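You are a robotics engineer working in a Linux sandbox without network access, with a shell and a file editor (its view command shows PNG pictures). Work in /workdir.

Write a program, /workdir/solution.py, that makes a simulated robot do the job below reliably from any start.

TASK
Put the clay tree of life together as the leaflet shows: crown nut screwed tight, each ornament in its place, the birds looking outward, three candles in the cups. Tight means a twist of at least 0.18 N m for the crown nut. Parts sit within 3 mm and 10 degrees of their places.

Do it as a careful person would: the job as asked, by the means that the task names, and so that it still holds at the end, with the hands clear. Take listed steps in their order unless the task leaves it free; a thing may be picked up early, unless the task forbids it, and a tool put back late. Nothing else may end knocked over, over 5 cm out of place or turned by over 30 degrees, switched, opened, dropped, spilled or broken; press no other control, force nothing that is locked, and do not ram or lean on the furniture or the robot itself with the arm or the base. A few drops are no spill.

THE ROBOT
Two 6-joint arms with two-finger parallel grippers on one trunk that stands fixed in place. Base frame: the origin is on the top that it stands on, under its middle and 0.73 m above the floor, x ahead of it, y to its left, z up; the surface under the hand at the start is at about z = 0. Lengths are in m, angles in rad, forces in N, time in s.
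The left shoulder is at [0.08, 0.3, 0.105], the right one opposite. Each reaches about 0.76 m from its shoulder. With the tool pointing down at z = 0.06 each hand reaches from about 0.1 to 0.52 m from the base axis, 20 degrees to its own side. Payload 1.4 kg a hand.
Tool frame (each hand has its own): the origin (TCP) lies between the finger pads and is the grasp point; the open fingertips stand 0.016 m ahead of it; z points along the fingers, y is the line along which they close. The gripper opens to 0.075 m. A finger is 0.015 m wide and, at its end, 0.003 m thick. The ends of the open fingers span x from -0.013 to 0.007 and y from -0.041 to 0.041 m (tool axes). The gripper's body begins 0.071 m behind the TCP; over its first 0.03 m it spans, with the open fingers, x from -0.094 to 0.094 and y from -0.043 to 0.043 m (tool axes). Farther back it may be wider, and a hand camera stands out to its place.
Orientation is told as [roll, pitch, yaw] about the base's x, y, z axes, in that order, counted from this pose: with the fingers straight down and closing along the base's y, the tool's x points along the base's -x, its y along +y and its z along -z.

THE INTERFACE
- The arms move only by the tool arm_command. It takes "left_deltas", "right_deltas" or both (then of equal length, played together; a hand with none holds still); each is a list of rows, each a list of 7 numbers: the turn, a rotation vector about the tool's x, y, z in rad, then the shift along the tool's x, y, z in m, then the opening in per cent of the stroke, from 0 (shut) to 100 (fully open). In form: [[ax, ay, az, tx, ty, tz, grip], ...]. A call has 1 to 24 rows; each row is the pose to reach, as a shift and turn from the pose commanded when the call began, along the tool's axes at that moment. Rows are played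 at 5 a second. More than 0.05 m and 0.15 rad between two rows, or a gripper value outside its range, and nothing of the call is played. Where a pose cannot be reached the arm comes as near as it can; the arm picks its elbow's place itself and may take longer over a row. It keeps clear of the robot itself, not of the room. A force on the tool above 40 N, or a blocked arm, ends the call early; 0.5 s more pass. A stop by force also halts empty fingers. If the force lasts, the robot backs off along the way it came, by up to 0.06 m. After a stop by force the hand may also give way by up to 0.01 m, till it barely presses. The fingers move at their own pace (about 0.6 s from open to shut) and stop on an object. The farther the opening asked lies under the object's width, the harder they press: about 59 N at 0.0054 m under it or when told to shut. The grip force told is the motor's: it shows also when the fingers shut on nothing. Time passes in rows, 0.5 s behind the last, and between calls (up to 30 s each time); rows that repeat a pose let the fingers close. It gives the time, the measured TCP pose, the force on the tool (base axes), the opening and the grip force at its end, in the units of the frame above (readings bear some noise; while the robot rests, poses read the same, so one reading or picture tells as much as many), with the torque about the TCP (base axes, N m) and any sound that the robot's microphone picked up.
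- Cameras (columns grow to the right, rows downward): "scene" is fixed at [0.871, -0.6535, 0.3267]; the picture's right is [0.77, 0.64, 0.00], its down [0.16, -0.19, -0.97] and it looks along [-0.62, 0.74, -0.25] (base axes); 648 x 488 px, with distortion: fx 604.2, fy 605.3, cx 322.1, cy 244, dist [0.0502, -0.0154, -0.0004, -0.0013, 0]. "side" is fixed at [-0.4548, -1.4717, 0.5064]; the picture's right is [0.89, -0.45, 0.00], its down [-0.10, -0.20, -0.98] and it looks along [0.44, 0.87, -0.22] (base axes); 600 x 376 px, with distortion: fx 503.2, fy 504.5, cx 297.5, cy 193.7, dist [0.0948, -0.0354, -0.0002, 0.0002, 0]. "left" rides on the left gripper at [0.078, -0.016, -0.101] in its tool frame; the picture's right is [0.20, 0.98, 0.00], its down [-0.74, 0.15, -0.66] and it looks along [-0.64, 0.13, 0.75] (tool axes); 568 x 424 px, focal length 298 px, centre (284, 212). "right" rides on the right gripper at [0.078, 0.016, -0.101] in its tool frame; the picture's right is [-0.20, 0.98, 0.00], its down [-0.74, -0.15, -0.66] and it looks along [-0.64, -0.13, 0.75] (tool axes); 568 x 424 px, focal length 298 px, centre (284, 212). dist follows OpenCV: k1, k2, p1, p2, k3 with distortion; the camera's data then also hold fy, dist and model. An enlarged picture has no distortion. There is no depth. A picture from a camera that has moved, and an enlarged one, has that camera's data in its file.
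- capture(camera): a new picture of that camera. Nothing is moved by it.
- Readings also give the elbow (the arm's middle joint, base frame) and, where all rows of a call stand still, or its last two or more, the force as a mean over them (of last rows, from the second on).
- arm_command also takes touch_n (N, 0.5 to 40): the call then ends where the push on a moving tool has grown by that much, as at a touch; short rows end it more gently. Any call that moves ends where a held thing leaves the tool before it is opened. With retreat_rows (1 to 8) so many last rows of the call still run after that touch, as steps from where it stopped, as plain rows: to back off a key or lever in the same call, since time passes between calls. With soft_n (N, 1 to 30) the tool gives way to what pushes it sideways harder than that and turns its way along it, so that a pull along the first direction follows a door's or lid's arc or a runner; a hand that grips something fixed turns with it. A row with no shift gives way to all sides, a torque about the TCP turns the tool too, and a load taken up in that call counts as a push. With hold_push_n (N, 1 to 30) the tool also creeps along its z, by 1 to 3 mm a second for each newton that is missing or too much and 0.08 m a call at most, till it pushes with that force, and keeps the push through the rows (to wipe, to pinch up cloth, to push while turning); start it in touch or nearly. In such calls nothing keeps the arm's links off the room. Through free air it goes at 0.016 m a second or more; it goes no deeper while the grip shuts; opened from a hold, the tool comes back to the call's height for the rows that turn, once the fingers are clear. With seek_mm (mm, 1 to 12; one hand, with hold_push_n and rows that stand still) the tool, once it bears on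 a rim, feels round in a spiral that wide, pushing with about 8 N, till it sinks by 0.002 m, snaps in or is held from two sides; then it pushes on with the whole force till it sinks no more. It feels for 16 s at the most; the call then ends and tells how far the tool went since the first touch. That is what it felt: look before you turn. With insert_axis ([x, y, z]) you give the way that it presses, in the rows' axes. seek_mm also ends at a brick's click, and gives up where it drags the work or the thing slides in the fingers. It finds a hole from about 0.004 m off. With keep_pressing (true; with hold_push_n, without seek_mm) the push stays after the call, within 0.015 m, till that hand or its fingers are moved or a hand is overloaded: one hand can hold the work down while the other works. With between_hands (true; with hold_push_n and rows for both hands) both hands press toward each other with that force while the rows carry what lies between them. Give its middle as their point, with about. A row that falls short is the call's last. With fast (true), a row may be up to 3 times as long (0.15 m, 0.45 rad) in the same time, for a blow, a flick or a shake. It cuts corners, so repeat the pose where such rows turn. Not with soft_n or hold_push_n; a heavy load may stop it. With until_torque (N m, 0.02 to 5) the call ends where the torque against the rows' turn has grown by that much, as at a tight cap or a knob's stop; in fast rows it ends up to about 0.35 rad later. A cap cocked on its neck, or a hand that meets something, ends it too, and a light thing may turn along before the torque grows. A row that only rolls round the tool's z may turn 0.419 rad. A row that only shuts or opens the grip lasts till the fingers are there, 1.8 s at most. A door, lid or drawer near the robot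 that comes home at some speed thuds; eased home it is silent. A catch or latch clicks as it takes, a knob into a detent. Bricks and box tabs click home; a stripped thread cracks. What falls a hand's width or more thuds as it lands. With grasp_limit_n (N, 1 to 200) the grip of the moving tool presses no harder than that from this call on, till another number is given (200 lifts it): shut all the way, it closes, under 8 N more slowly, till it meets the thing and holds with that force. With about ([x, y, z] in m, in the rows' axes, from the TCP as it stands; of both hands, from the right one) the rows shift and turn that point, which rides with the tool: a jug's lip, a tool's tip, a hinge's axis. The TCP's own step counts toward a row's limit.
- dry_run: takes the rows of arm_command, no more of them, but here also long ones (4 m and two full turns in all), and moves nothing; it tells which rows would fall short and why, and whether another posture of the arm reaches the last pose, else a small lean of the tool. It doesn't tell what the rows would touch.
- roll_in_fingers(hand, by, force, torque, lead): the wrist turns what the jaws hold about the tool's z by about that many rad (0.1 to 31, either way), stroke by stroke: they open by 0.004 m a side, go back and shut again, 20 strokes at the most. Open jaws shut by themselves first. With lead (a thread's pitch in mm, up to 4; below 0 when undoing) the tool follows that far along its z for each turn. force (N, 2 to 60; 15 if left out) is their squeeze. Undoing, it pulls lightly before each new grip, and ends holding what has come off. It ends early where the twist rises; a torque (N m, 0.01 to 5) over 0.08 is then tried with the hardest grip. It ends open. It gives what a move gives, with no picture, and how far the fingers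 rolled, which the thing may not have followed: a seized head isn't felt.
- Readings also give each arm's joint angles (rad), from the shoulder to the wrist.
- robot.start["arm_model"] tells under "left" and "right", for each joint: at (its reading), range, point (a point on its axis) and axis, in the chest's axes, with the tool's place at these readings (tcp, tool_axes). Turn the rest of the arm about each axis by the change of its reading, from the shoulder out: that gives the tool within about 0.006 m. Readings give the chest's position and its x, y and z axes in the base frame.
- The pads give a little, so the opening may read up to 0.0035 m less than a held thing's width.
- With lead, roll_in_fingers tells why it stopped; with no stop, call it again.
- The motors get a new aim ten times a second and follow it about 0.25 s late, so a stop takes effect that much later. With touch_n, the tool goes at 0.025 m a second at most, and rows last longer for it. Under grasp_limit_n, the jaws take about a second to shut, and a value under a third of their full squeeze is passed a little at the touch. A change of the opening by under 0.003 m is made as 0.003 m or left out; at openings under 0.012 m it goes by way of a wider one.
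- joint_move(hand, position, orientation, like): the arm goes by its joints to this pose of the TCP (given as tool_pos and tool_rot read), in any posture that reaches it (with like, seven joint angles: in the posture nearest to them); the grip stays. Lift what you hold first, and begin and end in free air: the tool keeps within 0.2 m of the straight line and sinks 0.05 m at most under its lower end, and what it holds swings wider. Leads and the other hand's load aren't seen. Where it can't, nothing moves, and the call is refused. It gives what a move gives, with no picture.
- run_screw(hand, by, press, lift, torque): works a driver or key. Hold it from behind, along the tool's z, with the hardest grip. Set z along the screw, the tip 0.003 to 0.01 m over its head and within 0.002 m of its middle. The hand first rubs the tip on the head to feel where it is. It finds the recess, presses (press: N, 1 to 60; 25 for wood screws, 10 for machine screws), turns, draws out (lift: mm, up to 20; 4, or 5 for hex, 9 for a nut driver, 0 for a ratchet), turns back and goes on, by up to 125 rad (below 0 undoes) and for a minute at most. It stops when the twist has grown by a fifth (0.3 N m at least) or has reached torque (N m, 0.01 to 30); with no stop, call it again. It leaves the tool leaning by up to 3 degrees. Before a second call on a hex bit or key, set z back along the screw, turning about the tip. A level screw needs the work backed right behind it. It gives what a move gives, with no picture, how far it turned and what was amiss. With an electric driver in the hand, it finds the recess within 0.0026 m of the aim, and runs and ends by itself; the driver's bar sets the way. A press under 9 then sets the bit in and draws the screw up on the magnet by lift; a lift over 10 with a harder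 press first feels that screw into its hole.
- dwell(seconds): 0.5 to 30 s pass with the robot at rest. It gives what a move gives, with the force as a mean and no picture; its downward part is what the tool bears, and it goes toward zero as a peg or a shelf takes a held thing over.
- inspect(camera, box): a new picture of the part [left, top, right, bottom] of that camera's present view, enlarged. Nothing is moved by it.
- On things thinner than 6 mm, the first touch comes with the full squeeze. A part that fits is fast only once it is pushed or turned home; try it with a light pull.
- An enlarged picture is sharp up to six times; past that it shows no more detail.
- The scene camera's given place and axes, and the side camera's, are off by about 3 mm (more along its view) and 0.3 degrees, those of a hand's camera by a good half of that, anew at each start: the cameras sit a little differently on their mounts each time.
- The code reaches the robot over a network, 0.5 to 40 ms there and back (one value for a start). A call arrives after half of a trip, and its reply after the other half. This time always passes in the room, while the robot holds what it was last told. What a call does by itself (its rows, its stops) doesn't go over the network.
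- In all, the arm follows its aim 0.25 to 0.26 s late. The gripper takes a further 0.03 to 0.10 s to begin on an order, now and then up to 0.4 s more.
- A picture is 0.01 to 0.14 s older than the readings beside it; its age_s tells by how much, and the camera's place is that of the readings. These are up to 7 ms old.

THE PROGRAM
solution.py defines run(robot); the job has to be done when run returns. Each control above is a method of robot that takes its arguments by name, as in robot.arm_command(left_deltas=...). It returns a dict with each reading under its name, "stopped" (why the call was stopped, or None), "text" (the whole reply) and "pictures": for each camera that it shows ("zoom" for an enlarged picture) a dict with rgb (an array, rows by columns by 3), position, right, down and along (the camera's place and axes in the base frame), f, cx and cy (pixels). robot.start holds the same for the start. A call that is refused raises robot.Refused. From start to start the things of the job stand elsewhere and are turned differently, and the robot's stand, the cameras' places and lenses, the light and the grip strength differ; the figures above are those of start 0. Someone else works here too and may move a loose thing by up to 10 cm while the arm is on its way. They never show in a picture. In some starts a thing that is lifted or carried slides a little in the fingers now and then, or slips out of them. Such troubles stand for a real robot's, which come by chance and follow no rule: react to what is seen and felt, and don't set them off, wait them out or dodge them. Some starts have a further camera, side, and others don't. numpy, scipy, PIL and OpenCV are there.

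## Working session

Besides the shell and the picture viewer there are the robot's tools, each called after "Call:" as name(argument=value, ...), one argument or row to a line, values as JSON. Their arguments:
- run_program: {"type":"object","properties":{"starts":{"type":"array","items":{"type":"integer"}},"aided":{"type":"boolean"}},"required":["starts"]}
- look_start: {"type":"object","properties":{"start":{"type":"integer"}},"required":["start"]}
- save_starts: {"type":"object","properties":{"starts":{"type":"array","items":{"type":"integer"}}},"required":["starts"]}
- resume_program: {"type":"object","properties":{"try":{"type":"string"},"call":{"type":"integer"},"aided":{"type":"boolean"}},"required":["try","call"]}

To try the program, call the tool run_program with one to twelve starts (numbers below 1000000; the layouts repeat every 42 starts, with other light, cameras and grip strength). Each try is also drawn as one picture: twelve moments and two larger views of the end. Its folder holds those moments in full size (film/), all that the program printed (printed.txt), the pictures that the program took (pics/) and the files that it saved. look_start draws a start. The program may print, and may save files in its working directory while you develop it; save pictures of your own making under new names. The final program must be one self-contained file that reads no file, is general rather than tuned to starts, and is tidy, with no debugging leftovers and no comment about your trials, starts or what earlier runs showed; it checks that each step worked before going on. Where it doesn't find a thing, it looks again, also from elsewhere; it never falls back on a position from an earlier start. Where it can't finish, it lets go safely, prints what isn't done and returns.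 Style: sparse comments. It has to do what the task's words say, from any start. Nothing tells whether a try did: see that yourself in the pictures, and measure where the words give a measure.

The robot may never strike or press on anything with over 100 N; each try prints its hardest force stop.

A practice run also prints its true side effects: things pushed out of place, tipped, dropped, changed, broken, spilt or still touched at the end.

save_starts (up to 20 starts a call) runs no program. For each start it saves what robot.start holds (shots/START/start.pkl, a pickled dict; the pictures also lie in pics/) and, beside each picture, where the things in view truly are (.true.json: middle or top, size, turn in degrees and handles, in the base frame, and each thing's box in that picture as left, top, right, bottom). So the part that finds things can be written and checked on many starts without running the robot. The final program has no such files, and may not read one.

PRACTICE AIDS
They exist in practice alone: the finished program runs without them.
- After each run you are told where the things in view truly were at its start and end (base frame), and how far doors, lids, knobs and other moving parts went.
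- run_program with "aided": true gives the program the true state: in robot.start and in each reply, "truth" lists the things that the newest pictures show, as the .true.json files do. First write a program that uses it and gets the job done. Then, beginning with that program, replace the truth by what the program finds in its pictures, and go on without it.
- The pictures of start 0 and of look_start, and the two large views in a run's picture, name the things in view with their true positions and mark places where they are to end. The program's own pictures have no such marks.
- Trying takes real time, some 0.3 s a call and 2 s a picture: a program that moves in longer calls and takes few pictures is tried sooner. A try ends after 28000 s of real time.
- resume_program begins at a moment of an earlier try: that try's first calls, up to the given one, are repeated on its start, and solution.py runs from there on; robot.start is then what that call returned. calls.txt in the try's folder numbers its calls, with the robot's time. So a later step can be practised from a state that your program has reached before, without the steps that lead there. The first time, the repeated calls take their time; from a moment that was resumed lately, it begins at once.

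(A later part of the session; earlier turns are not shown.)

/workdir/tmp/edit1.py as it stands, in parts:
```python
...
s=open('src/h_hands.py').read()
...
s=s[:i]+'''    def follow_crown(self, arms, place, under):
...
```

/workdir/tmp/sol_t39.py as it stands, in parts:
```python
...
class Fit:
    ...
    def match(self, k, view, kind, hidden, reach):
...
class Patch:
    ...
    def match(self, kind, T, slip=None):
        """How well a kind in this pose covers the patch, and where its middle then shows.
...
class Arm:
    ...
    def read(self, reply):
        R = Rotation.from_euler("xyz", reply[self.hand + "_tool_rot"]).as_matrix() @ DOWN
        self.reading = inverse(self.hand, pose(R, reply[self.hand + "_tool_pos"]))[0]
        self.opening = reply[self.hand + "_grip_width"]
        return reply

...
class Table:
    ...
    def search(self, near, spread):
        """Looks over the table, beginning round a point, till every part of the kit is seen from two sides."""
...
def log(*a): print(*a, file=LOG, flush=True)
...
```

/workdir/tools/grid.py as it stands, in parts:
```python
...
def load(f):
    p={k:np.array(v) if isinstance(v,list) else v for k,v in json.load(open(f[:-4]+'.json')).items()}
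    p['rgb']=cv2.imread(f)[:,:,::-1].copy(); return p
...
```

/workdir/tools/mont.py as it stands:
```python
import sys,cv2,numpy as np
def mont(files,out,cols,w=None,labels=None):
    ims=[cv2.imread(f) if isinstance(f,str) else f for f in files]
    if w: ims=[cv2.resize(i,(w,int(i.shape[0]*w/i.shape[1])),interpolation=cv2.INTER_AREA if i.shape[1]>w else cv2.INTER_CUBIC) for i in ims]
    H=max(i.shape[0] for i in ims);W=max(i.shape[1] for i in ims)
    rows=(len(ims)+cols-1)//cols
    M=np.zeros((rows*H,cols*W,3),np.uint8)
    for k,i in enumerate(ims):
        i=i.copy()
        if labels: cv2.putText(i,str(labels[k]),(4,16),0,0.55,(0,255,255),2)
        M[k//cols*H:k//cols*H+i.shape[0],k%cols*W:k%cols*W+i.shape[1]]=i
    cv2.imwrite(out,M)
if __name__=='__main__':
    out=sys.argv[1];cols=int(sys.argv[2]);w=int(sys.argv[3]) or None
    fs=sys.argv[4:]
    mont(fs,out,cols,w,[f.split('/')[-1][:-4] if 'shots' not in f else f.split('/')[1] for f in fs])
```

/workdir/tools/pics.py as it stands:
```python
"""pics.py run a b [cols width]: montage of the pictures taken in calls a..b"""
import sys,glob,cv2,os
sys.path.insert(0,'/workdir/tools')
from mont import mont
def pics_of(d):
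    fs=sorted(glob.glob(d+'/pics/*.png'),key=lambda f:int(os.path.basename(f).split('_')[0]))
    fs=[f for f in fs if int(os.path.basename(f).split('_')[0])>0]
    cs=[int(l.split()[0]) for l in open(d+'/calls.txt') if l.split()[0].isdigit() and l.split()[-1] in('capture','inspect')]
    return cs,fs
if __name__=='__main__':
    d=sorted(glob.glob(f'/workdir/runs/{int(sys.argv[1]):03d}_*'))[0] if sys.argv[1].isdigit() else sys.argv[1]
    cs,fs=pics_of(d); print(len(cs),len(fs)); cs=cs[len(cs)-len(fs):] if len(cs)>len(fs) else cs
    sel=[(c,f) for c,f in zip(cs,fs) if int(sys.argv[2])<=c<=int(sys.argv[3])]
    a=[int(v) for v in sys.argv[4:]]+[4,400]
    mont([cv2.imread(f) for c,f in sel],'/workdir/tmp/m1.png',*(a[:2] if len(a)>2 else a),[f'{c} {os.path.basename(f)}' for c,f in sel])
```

```bash
cd /workdir && cat tools/show.py | head -20; python tools/show.py runs/039_start80 'd00(8[3-7]|9[2-7])|d010[2-5]' 5 320 && cp tmp/m1.png tmp/m80.png; python tools/show.py runs/039_start107 'd01(0[89]|1[0-9])' 4 400 && cp tmp/m1.png tmp/m107.png; python tools/show.py runs/039_start91 'd00(7[6-9]|8[3-8]|9[3-8])' 4 400 && cp tmp/m1.png tmp/m91.png
```

```text
"""show.py run pattern cols width -> tmp/m1.png"""
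import sys,glob,cv2,re,os
sys.path.insert(0,'/workdir/tools')
from mont import mont
d=sorted(glob.glob(f'/workdir/runs/{int(sys.argv[1]):03d}_*'))[0] if sys.argv[1].isdigit() else sys.argv[1]
fs=[f for f in sorted(glob.glob(d+'/**/d*.jpg',recursive=True)) if re.search(sys.argv[2],os.path.basename(f))]
mont([cv2.imread(f) for f in fs],'/workdir/tmp/m1.png',int(sys.argv[3]),int(sys.argv[4]),[os.path.basename(f)[1:-4] for f in fs]); print(len(fs))
15
12
16
```

View /workdir/tmp/m80.png

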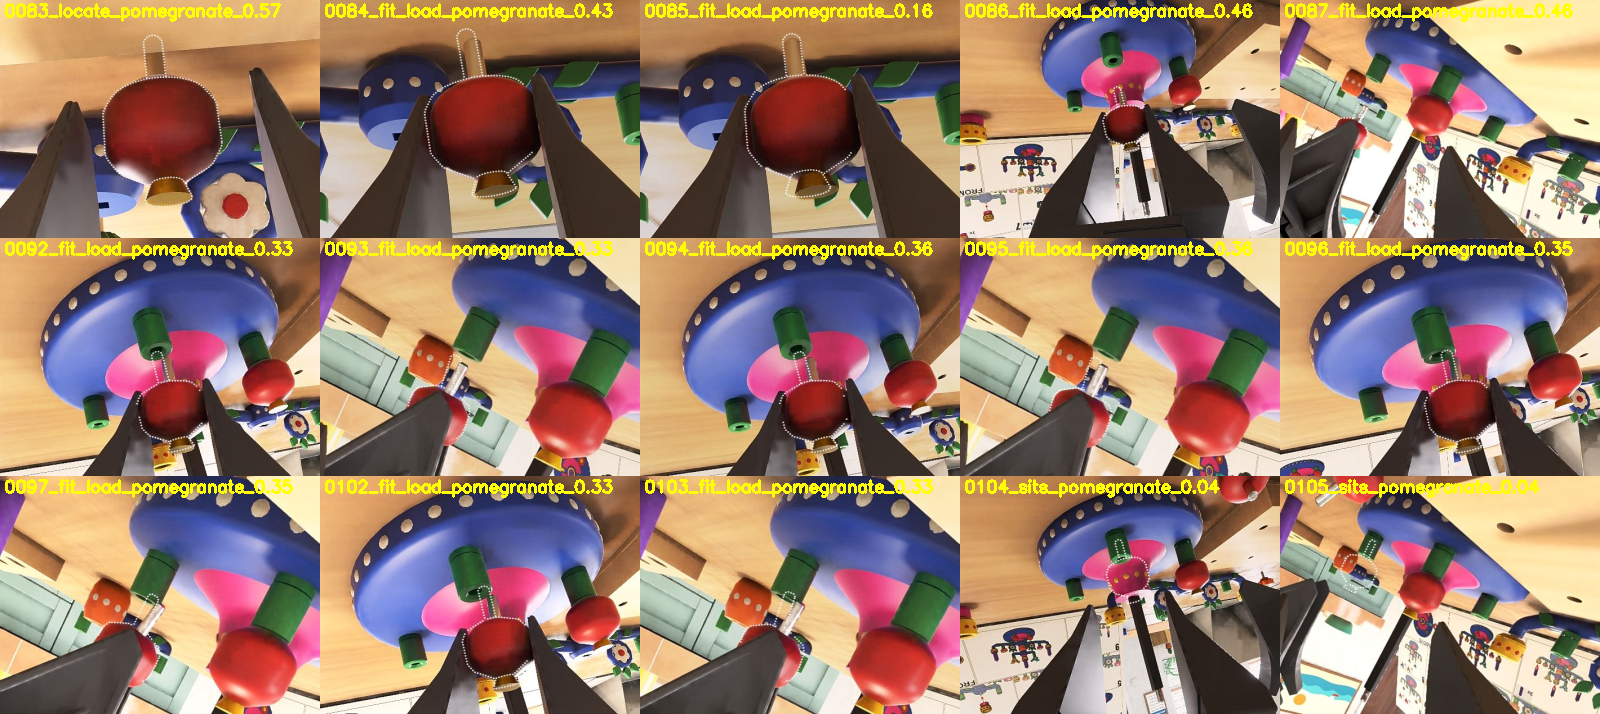

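View /workdir/tmp/m107.png

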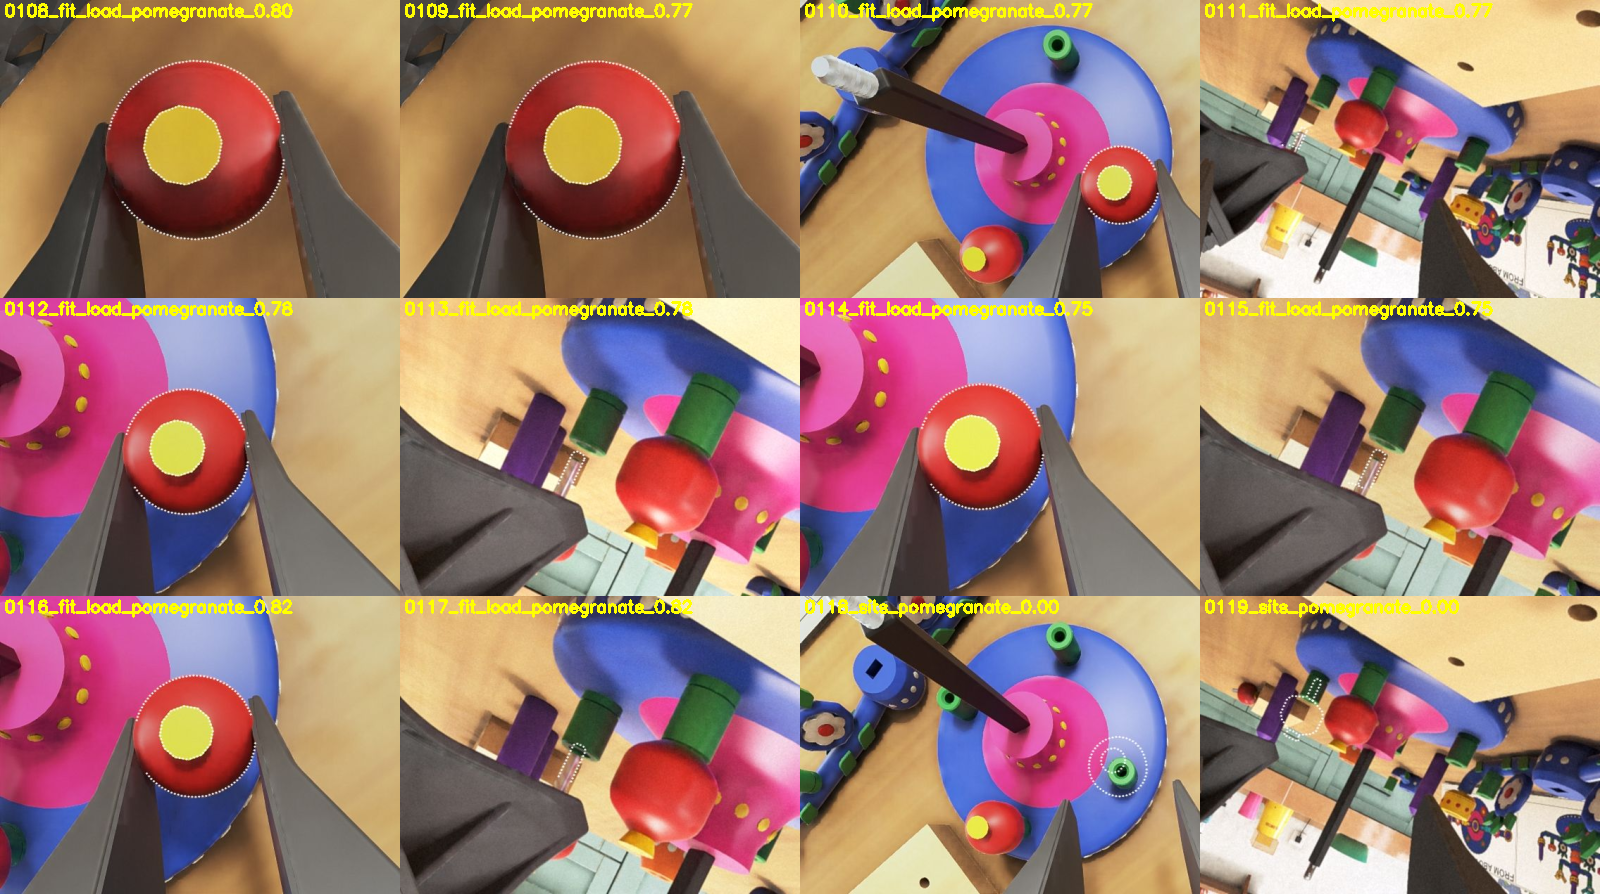

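View /workdir/tmp/m91.png

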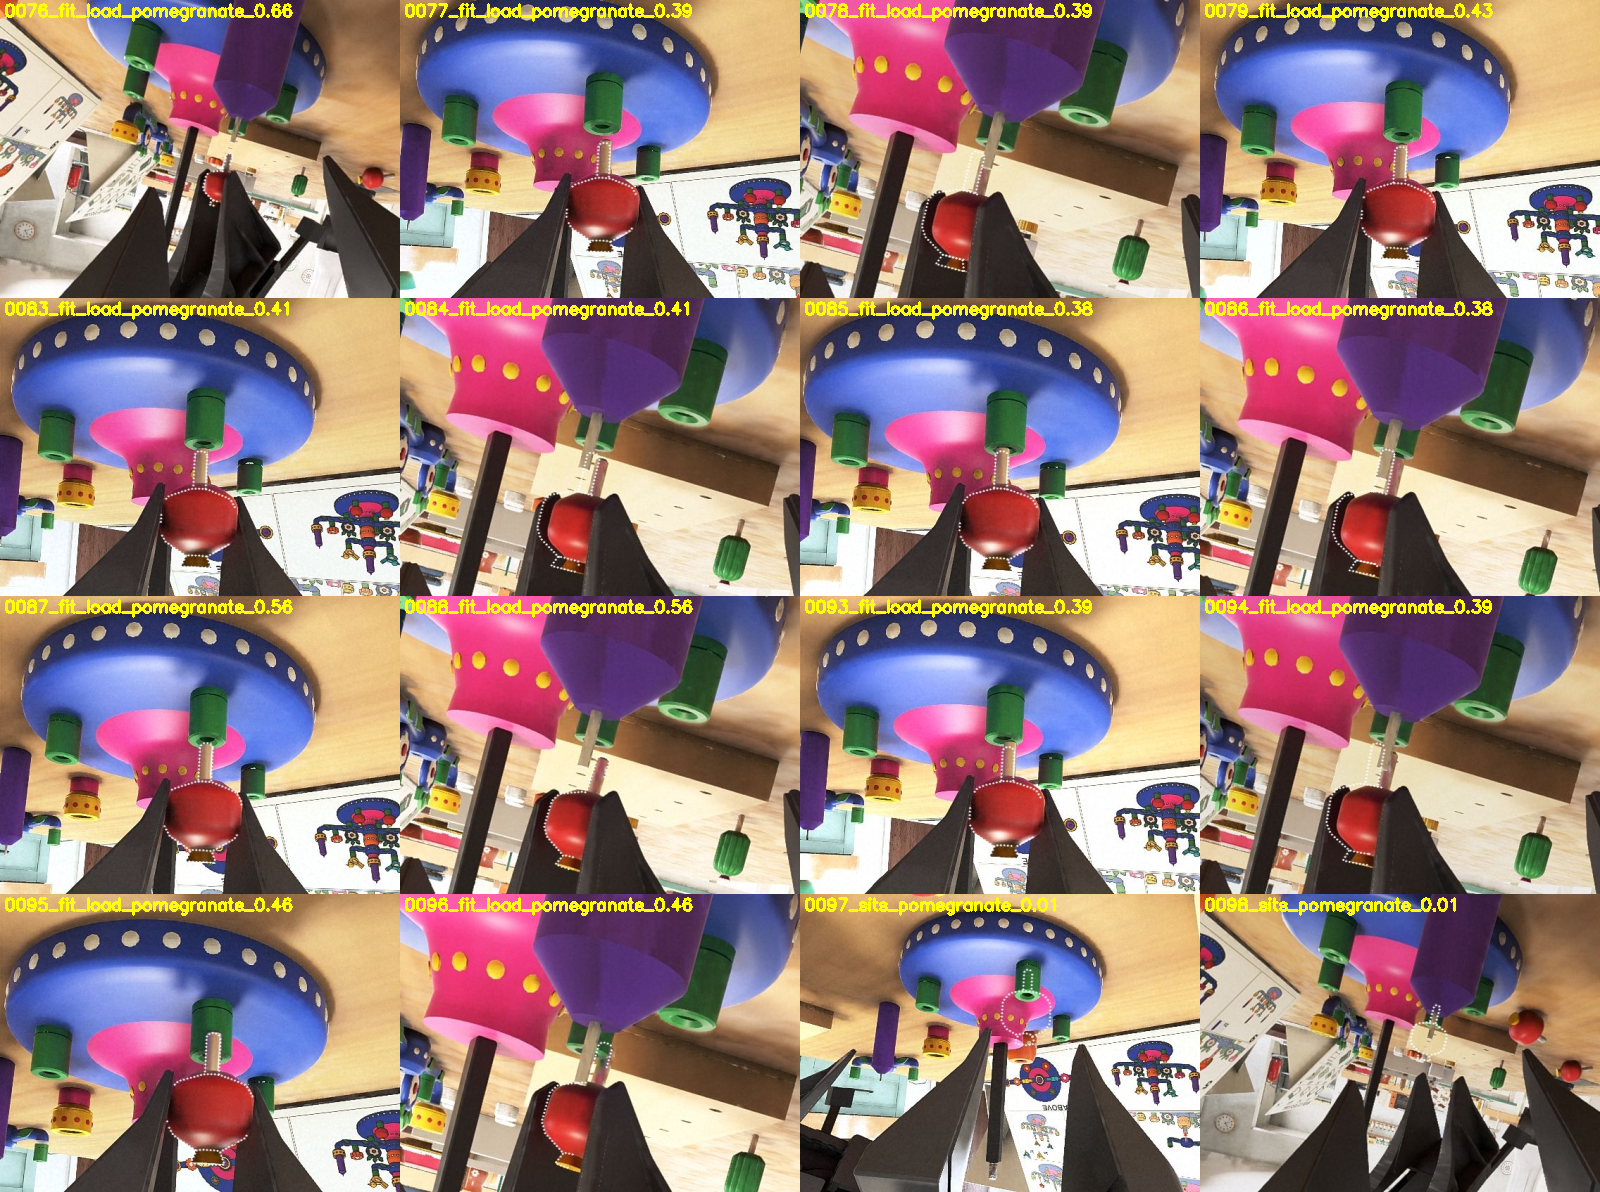

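```bash
cd /workdir && cat > tmp/t40.py <<'E'
import re,glob,sys,numpy as np,collections
rows=[]
for f in sorted(glob.glob('runs/03[4-9]_*/log.txt')):
    L=open(f).read().split('\n'); name=None
    for i,l in enumerate(L):
        if l.startswith('  carry'): name=l.split('[')[0][8:].strip()
        if l.startswith('    descend'):
            seq=[];out=None
            for m in L[i+1:i+40]:
                if m.startswith('    descend') or m.startswith('FILL') or m.startswith('SCREW') or m.startswith('STRAIGHTEN') or m.startswith('REVIEW'): break
                b=re.match(r'    bear (\S+) off \[(.*?)\] tilt (\S+) F \[(.*?)\]',m)
                if b: seq.append(('b',float(b[1]),np.array(b[2].split(),float),np.array(b[4].split(','),float)))
                b=re.match(r'       fit_load .* (\d) (\S+) deg \[(.*?)\] mm \[(.*?)\]',m)
                if b: seq.append(('f',float(b[2]),np.array(b[4].split(),float),int(b[1])))
                if 'sits' in m: out='sits %s'%re.search(r' \d (\d\.\d+) deg',m)[1]
                if 'TROUBLE' in m: out='BAD '+m[20:60]; break
            rows.append((f[5:-8],name,seq,out))
by=collections.defaultdict(list)
for run,name,seq,out in rows:
    bs=[s for s in seq if s[0]=='b']
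    if not bs: continue
    down=[b for k,b in enumerate(bs) if k==0 or all(bs[j][1]<bs[j-1][1] for j in range(1,k+1))]
    first=np.hypot(*bs[0][2][:2]); f=seq[1] if len(seq)>1 and seq[1][0]=='f' else None
    seen=np.hypot(*(bs[0][2]+f[2])[:2]) if f else -1
    home=[b for b in down if b[1]==-1.0]
    last=np.hypot(*home[0][2][:2]) if home else -1
    if home and out and not out.startswith('BAD'): by[name].append((first,seen,last,home[0][2][2]))
    else: print(run,name,'first %.1f dz %.1f seen %.1f last %.1f'%(first,bs[0][2][2],seen,last),'score',f and f[1],out if home else 'retry')
for k,v in by.items():
    v=np.array(v); print(k,len(v),'first',np.percentile(v[:,0],[50,90,100]).round(1),'seen',np.percentile(v[:,1],[50,90,100]).round(1),'last',np.percentile(v[:,2],[50,90,97,100]).round(1),'dz',np.percentile(v[:,3],[50,90,100]).round(1))
E
python tmp/t40.py
```

```text
036_start158 teal bird first 1.0 dz 2.3 seen 1.3 last -1.0 score 0.68 retry
036_start47 teal bird first 0.3 dz 2.3 seen 0.7 last -1.0 score 0.6 retry
036_start59 short bough first 1.1 dz 2.6 seen 1.0 last -1.0 score 0.62 retry
036_start59 teal bird first 0.2 dz 4.1 seen 1.3 last -1.0 score 0.64 retry
036_start61 crown nut first 0.3 dz 4.2 seen 0.8 last -1.0 score 0.71 retry
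036_start61 teal bird first 0.3 dz 3.4 seen 1.4 last -1.0 score 0.66 retry
036_start61 teal bird first 0.8 dz 2.3 seen 0.5 last -1.0 score 0.67 retry
036_start62 yellow bird first 1.3 dz 2.3 seen 0.9 last -1.0 score 0.56 retry
037_start65 pomegranate first 2.2 dz 3.0 seen 3.5 last -1.0 score 0.43 retry
037_start69 teal bird first 1.0 dz 3.9 seen 1.5 last -1.0 score 0.64 retry
037_start69 teal bird first 1.4 dz 2.0 seen 1.2 last -1.0 score 0.61 retry
037_start69 yellow bird first 0.8 dz 2.3 seen 0.7 last -1.0 score 0.64 retry
037_start69 yellow bird first 1.4 dz 2.7 seen 0.9 last -1.0 score 0.65 retry
037_start69 yellow bird first 1.9 dz 3.9 seen 1.0 last -1.0 score 0.62 retry
037_start69 yellow bird first 1.1 dz 3.4 seen 0.7 last -1.0 score 0.65 retry
037_start69 yellow bird first 0.6 dz 3.1 seen 1.4 last -1.0 score 0.56 retry
037_start70 candle first 1.9 dz 3.1 seen 1.9 last 11.4 score 0.77 None
037_start78 pomegranate first 3.7 dz 1.8 seen 5.5 last -1.0 score 0.39 retry
037_start78 pomegranate first 4.7 dz 2.1 seen 4.5 last 5.9 score 0.41 BAD  the front left pomegranate is not seen 
037_start79 teal bird first 0.5 dz 3.0 seen 1.1 last -1.0 score 0.64 retry
037_start79 teal bird first 0.7 dz 2.5 seen 1.9 last -1.0 score 0.63 retry
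037_start79 teal bird first 1.0 dz 3.1 seen 0.2 last -1.0 score 0.64 retry
037_start79 teal bird first 0.5 dz 3.7 seen 0.5 last -1.0 score 0.6 retry
037_start79 yellow bird first 0.7 dz 3.4 seen 1.4 last -1.0 score 0.53 retry
039_start105 cactus first 1.9 dz 3.3 seen 1.2 last -1.0 score 0.54 retry
039_start105 long bough first 3.0 dz 3.1 seen 2.3 last -1.0 score 0.64 retry
039_start107 pomegranate first 1.6 dz 3.3 seen 2.4 last -1.0 score 0.49 retry
039_start107 pomegranate first 2.1 dz 3.0 seen 3.5 last -1.0 score 0.53 retry
039_start107 pomegranate first 3.1 dz 1.4 seen 4.0 last 6.1 score 0.82 BAD  the front right pomegranate is not seen
039_start107 pink flower first 2.6 dz 0.3 seen 4.3 last -1.0 score 0.75 retry
039_start107 yellow bird first 0.6 dz 2.2 seen 0.8 last -1.0 score 0.49 retry
039_start109 teal bird first 0.7 dz 3.3 seen 1.2 last -1.0 score 0.49 retry
039_start80 pomegranate first 3.3 dz 1.4 seen 4.2 last -1.0 score 0.35 retry
039_start80 pomegranate first 4.6 dz 1.9 seen 5.4 last 6.1 score 0.33 BAD  the front right pomegranate is not seen
039_start91 pomegranate first 2.9 dz 3.4 seen 1.2 last -1.0 score 0.38 retry
039_start91 pomegranate first 2.1 dz -1.6 seen 6.3 last 7.8 score 0.46 BAD  the front left pomegranate is not seen 
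039_start91 orange flower first 2.5 dz -4.7 seen -1.0 last -1.0 score None retry
039_start91 orange flower first 0.9 dz 1.4 seen 1.4 last -1.0 score 0.67 retry
039_start94 teal bird first 1.3 dz 3.5 seen 0.6 last -1.0 score 0.53 retry
pomegranate 54 first [0.9 1.7 5. ] seen [0.8 2.4 4.9] last [1.  2.2 4.9 5.8] dz [1.1 1.7 3.6]
cactus 52 first [0.6 1.2 1.6] seen [0.6 0.9 1.2] last [0.8 1.5 1.6 1.7] dz [1.2 1.9 2.3]
long bough 26 first [0.8 1.2 2.4] seen [1.1 1.9 2.7] last [0.9 1.9 2.1 2.2] dz [1.4 2.1 2.4]
pink flower 26 first [0.7 1.4 1.4] seen [0.6 0.8 1. ] last [0.8 1.8 1.9 2.1] dz [0.  0.8 2.3]
orange flower 26 first [0.6 1.1 1.7] seen [0.6 0.8 0.9] last [0.7 1.5 1.7 1.9] dz [0.  1.3 1.9]
bead 26 first [0.7 1.2 1.9] seen [1.  2.  2.5] last [1.4 2.2 2.4 2.6] dz [1.4 2.1 3. ]
short bough 26 first [0.8 1.3 2.1] seen [0.9 1.7 2.7] last [0.9 1.6 1.7 1.8] dz [1.8 2.6 3.2]
crown nut 26 first [0.7 1.3 1.5] seen [0.6 0.9 1.2] last [0.7 1.4 1.7 2.2] dz [1.6 2.1 2.4]
teal bird 25 first [1.  1.6 2. ] seen [0.4 0.9 2.8] last [0.8 1.4 1.5 1.5] dz [1.4 2.1 3.1]
yellow bird 25 first [0.7 1.7 1.9] seen [0.6 0.9 2.3] last [0.6 1.6 1.9 2.2] dz [1.5 2.4 2.7]
candle 75 first [0.5 1.  1.8] seen [0.6 0.8 1. ] last [0.7 1.3 1.7 4. ] dz [0.9 1.7 3.5]
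```

```bash
cd /workdir && python tools/show.py runs/039_start80 'd00(83|84|94|95)' 2 800; sed -n 1,30p runs/039_start80/log.txt | grep calib | tail -4; python - <<'E'
import pickle,glob,numpy as np
np.set_printoptions(precision=1,suppress=True,linewidth=200)
for d in sorted(glob.glob('runs/03[679]_*')):
    f=glob.glob(d+'/state_*_end.pkl')
    if f:
        st=pickle.load(open(f[0],'rb')); print(d[5:],*[a['flaws'][12:18]*1e3 for a in st['arms']])
E
```

```text
4
      calib right 6 worst 4.7 [290.4 -81.8  -0. ]
      calib left 1 worst 0.4 [290.4 -81.8  -0. ]
      calib left 2 worst 0.7 [290.4 -81.8  -0. ]
      calib left 3 worst 0.8 [290.4 -81.8  -0. ]
036_start158 [ 0.7  0.2 -0.2  0.7  1.4  0.3] [ 1.1  0.3  0.2 -1.2 -0.6 -0. ]
036_start47 [-0.7  0.6 -0.7 -1.   2.3  0.5] [ 2.1 -2.1  0.3 -1.1 -1.4 -1.1]
036_start48 [-2.1 -0.3 -0.2  0.2  0.7  1.2] [ 0.3  1.3 -0.4 -0.   0.4  0.9]
036_start53 [-1.4  2.1 -0.  -0.7  0.4 -0.5] [-1.1  2.7 -0.3 -0.8  1.6  1.1]
036_start59 [ 0.7 -1.3  0.3  1.7 -1.6 -1.6] [ 2.9  0.1  0.2  2.   0.2 -1. ]
036_start61 [ 1.6  2.6 -0.2  0.8  1.7  0.2] [ 3.3  0.2 -0.1 -0.1 -0.3 -0.7]
036_start62 [-1.8 -1.2  0.2  0.  -0.6 -1.3] [ 3.7 -3.8  0.2 -0.8 -0.4  0.7]
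036_start72 [ 2.6  1.8  0.3  2.7 -1.8 -2.8] [ 0.6  0.   0.1 -0.  -1.4  1. ]
036_start83 [-1.3  0.5 -0.3 -3.   1.6  0.5] [ 0.3  0.6 -0.2  2.2 -0.4 -0.3]
037_start108 [-1.6  0.4 -0.2 -0.6  1.  -0.4] [ 1.6 -0.9 -0.1  0.3 -0.7 -0.1]
037_start64 [-0.1  0.6 -0.2 -0.8  0.9  0.7] [ 0.9  1.2  0.   0.9 -1.1 -0.1]
037_start65 [-0.5 -2.6  0.2  2.6  0.  -0.9] [-2.4  0.6  0.2 -1.6  0.9 -0.6]
037_start69 [ 1.1 -2.4 -0.   0.6 -0.1  1. ] [-1.6  0.8 -0.3 -2.7  0.9  2.4]
037_start70 [-4.6  1.9  0.1  1.3 -0.7 -1.1] [ 0.2 -1.   0.2 -1.3 -0.9 -0.6]
037_start78 [ 0.6  0.3 -0.2 -1.8  1.6  1.3] [ 2.3  0.7  0.2 -0.7 -0.3  1. ]
037_start79 [ 0.3 -2.4 -0.   1.8  0.1 -3.3] [-0.1 -0.4 -0.4 -1.5  1.7  0.9]
037_start81 [ 0.9  2.8 -0.2 -1.   1.   1.3] [-3.2  2.4 -0.4  1.   2.  -0.5]
037_start86 [ 0.  -0.9  0.1  0.1 -0.6  0.5] [ 3.3  0.7  0.2 -0.6 -1.1  1.4]
039_start105 [-1.3  1.9  0.3 -2.6 -0.5 -1.2] [-0.7  0.3  0.2 -0.1 -0.4  0.4]
039_start107 [-2.   2.6  0.4  1.1 -1.   0.7] [-1.1  0.5  0.5  0.3 -0.6  0.7]
039_start109 [ 0.1  2.  -0.2 -2.5  0.7  2.4] [-0.4 -0.6  0.1  1.2 -0.1 -2.5]
039_start42 [ 1.1 -0.4  0.8  0.2 -3.2 -2.5] [-0.6  2.9 -0.  -0.6 -0.4  0.9]
039_start50 [-0.4 -0.3  0.3  3.2 -0.7 -0.8] [ 1.8  1.5 -0.1 -2.3  1.  -0.1]
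039_start56 [-0.6  2.3 -0.3  3.5  0.6 -1.2] [-3.5  4.7 -0.1  1.5  1.5 -0.3]
039_start80 [ 1.  -1.3 -0.1 -2.7  0.7 -0.1] [-3.6  3.8 -0.3 -2.3  1.1  1.2]
039_start91 [-0.9 -0.  -0.  -2.8  0.3  0.7] [ 2.4  2.3  0.3  0.1 -0.6 -1.5]
039_start94 [ 1.6 -1.2  0.  -1.7 -0.9 -0.4] [-0.8  3.1 -0.2  0.6  1.1  0.9]
```

View /workdir/tmp/m1.png

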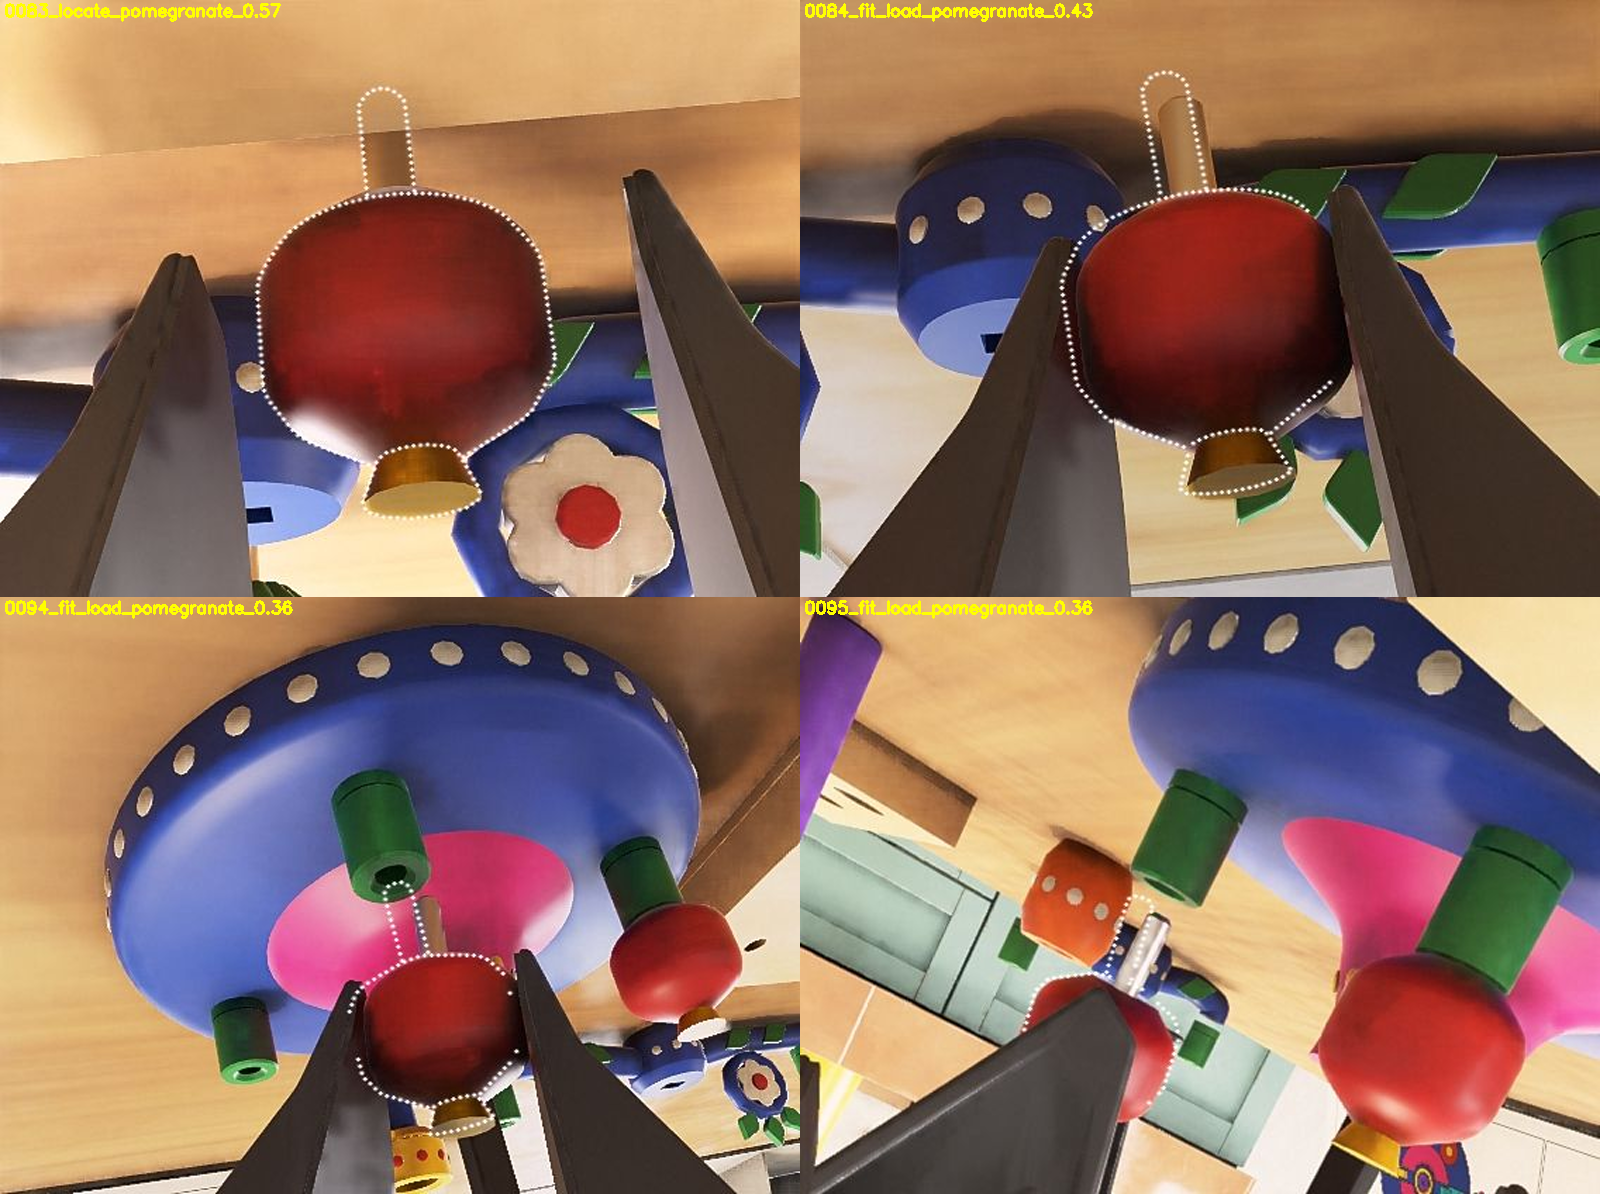

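```bash
cd /workdir && ls runs/039_start80/pics | sed -n 150,175p | tr '\n' ' '; echo; sed -n 195,210p runs/039_start80/calls.txt | cut -c1-170; cat runs/039_start80/pics/$(ls runs/039_start80/pics | grep json | sed -n 80p); echo; grep -l "pics" tmp/t*.py tools/*.py | tr '\n' ' '; cat tmp/t11.py; du -sh runs; df -h /workdir | tail -1
```

```text
146_right.png 147_zoom.json 147_zoom.png 151_zoom.json 151_zoom.png 153_zoom.json 153_zoom.png 156_zoom.json 156_zoom.png 160_zoom.json 160_zoom.png 162_zoom.json 162_zoom.png 168_zoom.json 168_zoom.png 170_zoom.json 170_zoom.png 173_zoom.json 173_zoom.png 177_zoom.json 177_zoom.png 180_zoom.json 180_zoom.png 184_zoom.json 184_zoom.png 187_zoom.json 
195 324.7 s inspect
196 325.9 s arm_command
197 327.2 s arm_command
198 327.2 s inspect
199 328.8 s arm_command
200 328.8 s inspect
201 330.9 s arm_command
202 332.3 s arm_command
203 332.3 s inspect
204 336.3 s arm_command
205 340.4 s arm_command
206 340.4 s inspect
207 340.4 s inspect
208 342.6 s arm_command
209 342.6 s inspect
210 342.7 s inspect
{"position": [0.2254, -0.1604, 0.2043], "right": [-0.7481, 0.6418, 0.1686], "down": [0.4098, 0.247, 0.8781], "along": [0.5219, 0.7259, -0.4477], "f": 398.7, "cx": 310.8, "cy": 284.0, "age_s": 0.048}
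tmp/t1.py tmp/t10.py tmp/t16.py tools/fake.py tools/harness.py tools/lay.py tools/offline.py tools/pics.py tools/runs.py exec(open('tools/dev.py').read()); exec(open('tools/runs.py').read())
import sys,resource,time
job=job_of(sys.argv[1])
task,place=job.next_task(); print(task.__name__,place.name)
def carry(leg): print('carry',leg.thing.kind.name,leg.thing.centre*1e3,leg.arm.hand,round(leg.cost,2),leg.width,leg.end.name,leg.end.pose[:3,3]*1e3,round(angle(leg.end.pose[:3,2],EZ)/DEG))
job.carry=carry
t=time.time()
try: task(place)
except Trouble as e: print('trouble',e)
print(time.time()-t, resource.getrusage(resource.RUSAGE_SELF).ru_maxrss/1e3,'MB')
kind=place.kind
ways,extra=place.ways()
for thing in [t for t in job.things if t.kind is kind and t.host is None]:
    things=job.obstacles(thing); later=things+job.ghosts(place)
    for arm in job.arms:
        put=(job.costs(arm,kind.holds,ways,place.rise*EZ,later)+extra).min(1)
        take=job.costs(arm,kind.holds,thing.pose@kind.copies,0.025*EZ,things).min(1)
        print(arm.hand)
        for h,p,t in zip(kind.holds,put,take):
            if np.isfinite(p) or np.isfinite(t): print('  tilt',round(angle(h.grasp[:3,2],-EZ)/DEG)*int(np.sign(h.grasp[2,0]+1e-9)),'put',round(p,2),'take',round(t,2))
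11G	runs
/dev/vda        252G   14G   68G  17% /
```

```bash
cd /workdir && cat tools/dev.py tools/runs.py; cat tmp/t16.py | head -40; ls runs/039_start80 | grep -v "jpg" | tr '\n' ' '
```

```text
import sys,glob,pickle,os
sys.path.insert(0,'/workdir/tools')
from mont import mont
import grid
def source(upto='z'): return ''.join(open(f).read() for f in sorted(glob.glob('/workdir/src/?_*.py')) if os.path.basename(f)[0]<=upto)
for _f in sorted(glob.glob('/workdir/src/?_*.py')): exec(compile(open(_f).read(),_f,'exec'))
np.set_printoptions(precision=2,suppress=True,linewidth=170)
def draw(view,items,others=(),up=1,im=None,col=(255,255,255),gain=1):
    if im is None:
        im=(255*(view.rgb[:,:,::-1]/255)**(1/gain)).astype(np.uint8).copy()
        if up!=1: im=cv2.resize(im,None,fx=up,fy=up,interpolation=cv2.INTER_CUBIC)
    for k,(s,T) in enumerate(items):
        h=[o for j,(s2,P) in enumerate(list(items)+list(others)) if j!=k for o in outlines(view,s2,P)]
        X,n,a,b=contour(view,s,T,h,4/up)
        for p in view.pixels(X)*up: cv2.circle(im,(int(p[0]*16-8),int(p[1]*16-8)),14,col,-1,cv2.LINE_AA,4)
    return im
def aspic(view): return dict(rgb=view.rgb.astype(np.uint8),position=view.pose[:3,3],right=view.pose[:3,0],down=view.pose[:3,1],along=view.pose[:3,2],f=view.f,cx=view.centre[0],cy=view.centre[1])
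def rd(r,h):
    T=pose(Rotation.from_euler('xyz',r[h+'_tool_rot']).as_matrix()@DOWN,r[h+'_tool_pos'])
    return T,inverse(h,T)[0]
def sdist(view,piece,T,q):
    uv=view.pixels(apply(inv(view.pose)@T,piece.points)); P=uv[cv2.convexHull(uv.astype(np.float32),returnPoints=False)[:,0]]
    e=np.roll(P,-1,0)-P; k=np.linalg.norm(e,axis=1)>1e-3; n=unit(e[k,::-1]*[1,-1])
    return (q@n.T-(n*P[k]).sum(1)).max(1)
def owned(view,shape,T,others,reach,step=4):
    X,n,a,b=contour(view,shape,T,others,step); uv=view.pixels(X)
    if len(X)<8: return None
    at,cl=find_borders(view,uv,n,a,b,reach)
    own=outlines(view,shape,T); Tc=inv(view.pose)@T
    idx=np.array([k for k,p in enumerate(shape) if Outline(view,p,Tc).shown])
    who=idx[first_hit(view,own,uv-0.3*n)]
    k=cl>0.35
    return (uv+at[:,None]*n)[k],who[k],cl[k]
def bundle(build,P,obs,fixed=(),rounds=(8,5,4,3,3),sig=2.0,belief=None,others=None,colours=None):
    """obs: list of [view,T,T_prior]; P dict of params"""
    names=[k for k in P if k not in fixed]; P=dict(P); P0=dict(P)
    belief=information(0.1,0.03) if belief is None else belief
    for reach in rounds:
        S=build(P); Sd=[build({**P,k:P[k]+0.05}) for k in names]
        H=np.eye(len(names))/sig**2; g=np.array([P[k]-P0[k] for k in names])/sig**2; back=[]; allr=[]
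        for i,o in enumerate(obs):
            v,T,Tp=o; m=owned(v,build(P,colours[i]) if colours and colours[i] else S,T,others[i] if others else [],reach)
            if m is None: back.append(None); continue
            q,who,cl=m
            def res(S2,T2,base=None):
                r=np.zeros(len(q)) if base is None else base.copy()
                for k in np.unique(who):
                    if base is not None and S2[k].points.shape==S[k].points.shape and np.allclose(S2[k].points,S[k].points,atol=1e-9): continue
                    r[who==k]=sdist(v,S2[k],T2,q[who==k])
                return r
            r=res(S,T); allr.append(r)
            A=np.array([(res(s,T,r)-r)/0.05 for s in Sd]).T
            B=np.array([(res(S,nudged(T,e*1e-4))-r)/1e-4 for e in np.eye(6)]).T
            w=cl**2/(1+(r/max(1.2,reach/3))**2)**2/1.5**2
            BB=np.linalg.inv(B.T@(B*w[:,None])+belief); AB=A.T@(B*w[:,None]); gb=B.T@(w*r)+belief@gap(Tp,T)
            H+=A.T@(A*w[:,None])-AB@BB@AB.T; g+=A.T@(w*r)-AB@BB@gb; back.append((BB,AB,gb))
        d=-np.linalg.solve(H,g)
        for k,x in zip(names,d): P[k]+=x
        for o,b in zip(obs,back):
            if b: o[1]=nudged(o[1],-b[0]@(b[2]+b[1].T@d))
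    sd=np.sqrt(np.diag(np.linalg.inv(H)))
    print('mad px',np.median(np.abs(np.concatenate(allr))).round(2),' '.join(f'{k}={P[k]:.2f}({s:.2f})' for k,s in zip(names,sd)))
    return P
# exec after tools/dev.py: replay helpers
import json,pickle,glob,os
from pics import pics_of
class _Stub:
    class Refused(Exception): pass
    def __init__(s,start=0): s.start=pickle.load(open(f'/workdir/shots/{start}/start.pkl','rb')); s.n=0
    def capture(s,camera): return s.start
def rundir(n): return sorted(glob.glob(f'/workdir/runs/{int(n):03d}_*'))[0] if str(n).isdigit() else n
def job_of(statefile):
    st=pickle.load(open(statefile,'rb')); job=Job(_Stub())
    job.things=[Thing(job.kinds[n],T) for n,T,h in st['things']]; job.fixtures=[Thing(job.kinds[n],T) for n,T in st['fixtures']]
    job.yard = ConvexHull(st['yard']) if st.get('yard') is not None else None; job.fence_in(); at=lambda k: None if k is None else job.things[k]
    for t,s in zip(job.things,st['things']): t.host=at(s[2])
    for p,(k,seat) in zip(job.steps,st['parts']):
        p.part=at(k)
        if p.name in('foot','crown nut'): p.seat=seat
    job.foot=job.things[0]; job.__dict__.update(st['flags']); job.rng.bit_generator.state=st['rng']
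    for a,d,k in zip(job.arms,st['arms'],st['loads']):
        a.__dict__.update(d); a.assume(a.flaws); a.load=at(k); a.reading=inverse(a.hand,a.aim)[0]; a.opening=a.grip
    return job
def view_of(job,run,call,hand=None,opening=None):
    cs,fs=pics_of(rundir(run)); cs=cs[len(cs)-len(fs):]; f=fs[cs.index(call)]
    pic=json.load(open(f[:-3]+'json')); pic['rgb']=cv2.imread(f)[:,:,::-1]; v=View(pic)
    if hand is None: hand=min((0,1),key=lambda k:norm(v.pose[:3,3]-BASE[HANDS[k]]))
    a=job.arms[hand]; a.reading=inverse(a.hand,v.pose@inv(a.told_lens))[0]; v.pose=a.camera(a.reading)
    if opening is not None: a.opening=opening
    v.hands=[o for shape,T in a.fingers() for o in outlines(v,shape,T)]
    return v
exec(open('tools/dev.py').read()); exec(open('tools/runs.py').read())
job=job_of('runs/031_start116/state_0187_fill_foot.pkl')
cs,fs=pics_of('runs/031_start116'); cs=cs[len(cs)-len(fs):]
calls=[l.split() for l in open('runs/031_start116/calls.txt')]
tm={int(c[0]):c[1] for c in calls if c and c[0].isdigit()}
for c,f in zip(cs,fs):
    if c>155 and 'left' in f:
        pic=json.load(open(f[:-3]+'json')); pic['rgb']=np.zeros((4,4,3)); v=View(pic); a=job.arms[0]
        q,room=inverse('left',v.pose@inv(a.told_lens)); print(c,tm[c],q,round(float(room),2),v.pose[:3,3])
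calls.txt film film.png log.txt pics printed.txt solution.py state_0002_begin_foot.pkl state_0123_fill_foot.pkl state_0123_stand_foot_foot.pkl state_0142_stand_foot_foot.pkl state_0161_fill_front_left_pomegranate.pkl state_0192_fill_front_right_pomegranate.pkl state_0244_recover_front_right_pomegranate.pkl state_0274_fill_front_right_pomegranate.pkl state_0287_recover_front_right_pomegranate.pkl state_0317_fill_front_right_pomegranate.pkl state_0350_fill_back_left_cactus.pkl state_0383_fill_back_right_cactus.pkl state_0397_recover_back_right_cactus.pkl state_0415_fill_back_right_cactus.pkl state_0426_recover_back_right_cactus.pkl state_0435_fill_back_right_cactus.pkl state_0438_recover_back_right_cactus.pkl state_0447_fill_back_right_cactus.pkl state_0471_fill_back_right_cactus.pkl state_0501_fill_long_bough.pkl state_0515_recover_long_bough.pkl state_0534_fill_long_bough.pkl state_0568_fill_pink_flower.pkl state_0598_fill_orange_flower.pkl state_0628_fill_bead.pkl state_0656_fill_short_bough.pkl state_0689_fill_crown_nut.pkl state_0720_screw_crown_nut.pkl state_0896_recover_crown_nut.pkl state_0908_screw_crown_nut.pkl state_0931_fill_teal_bird.pkl state_0934_end.pkl 
```

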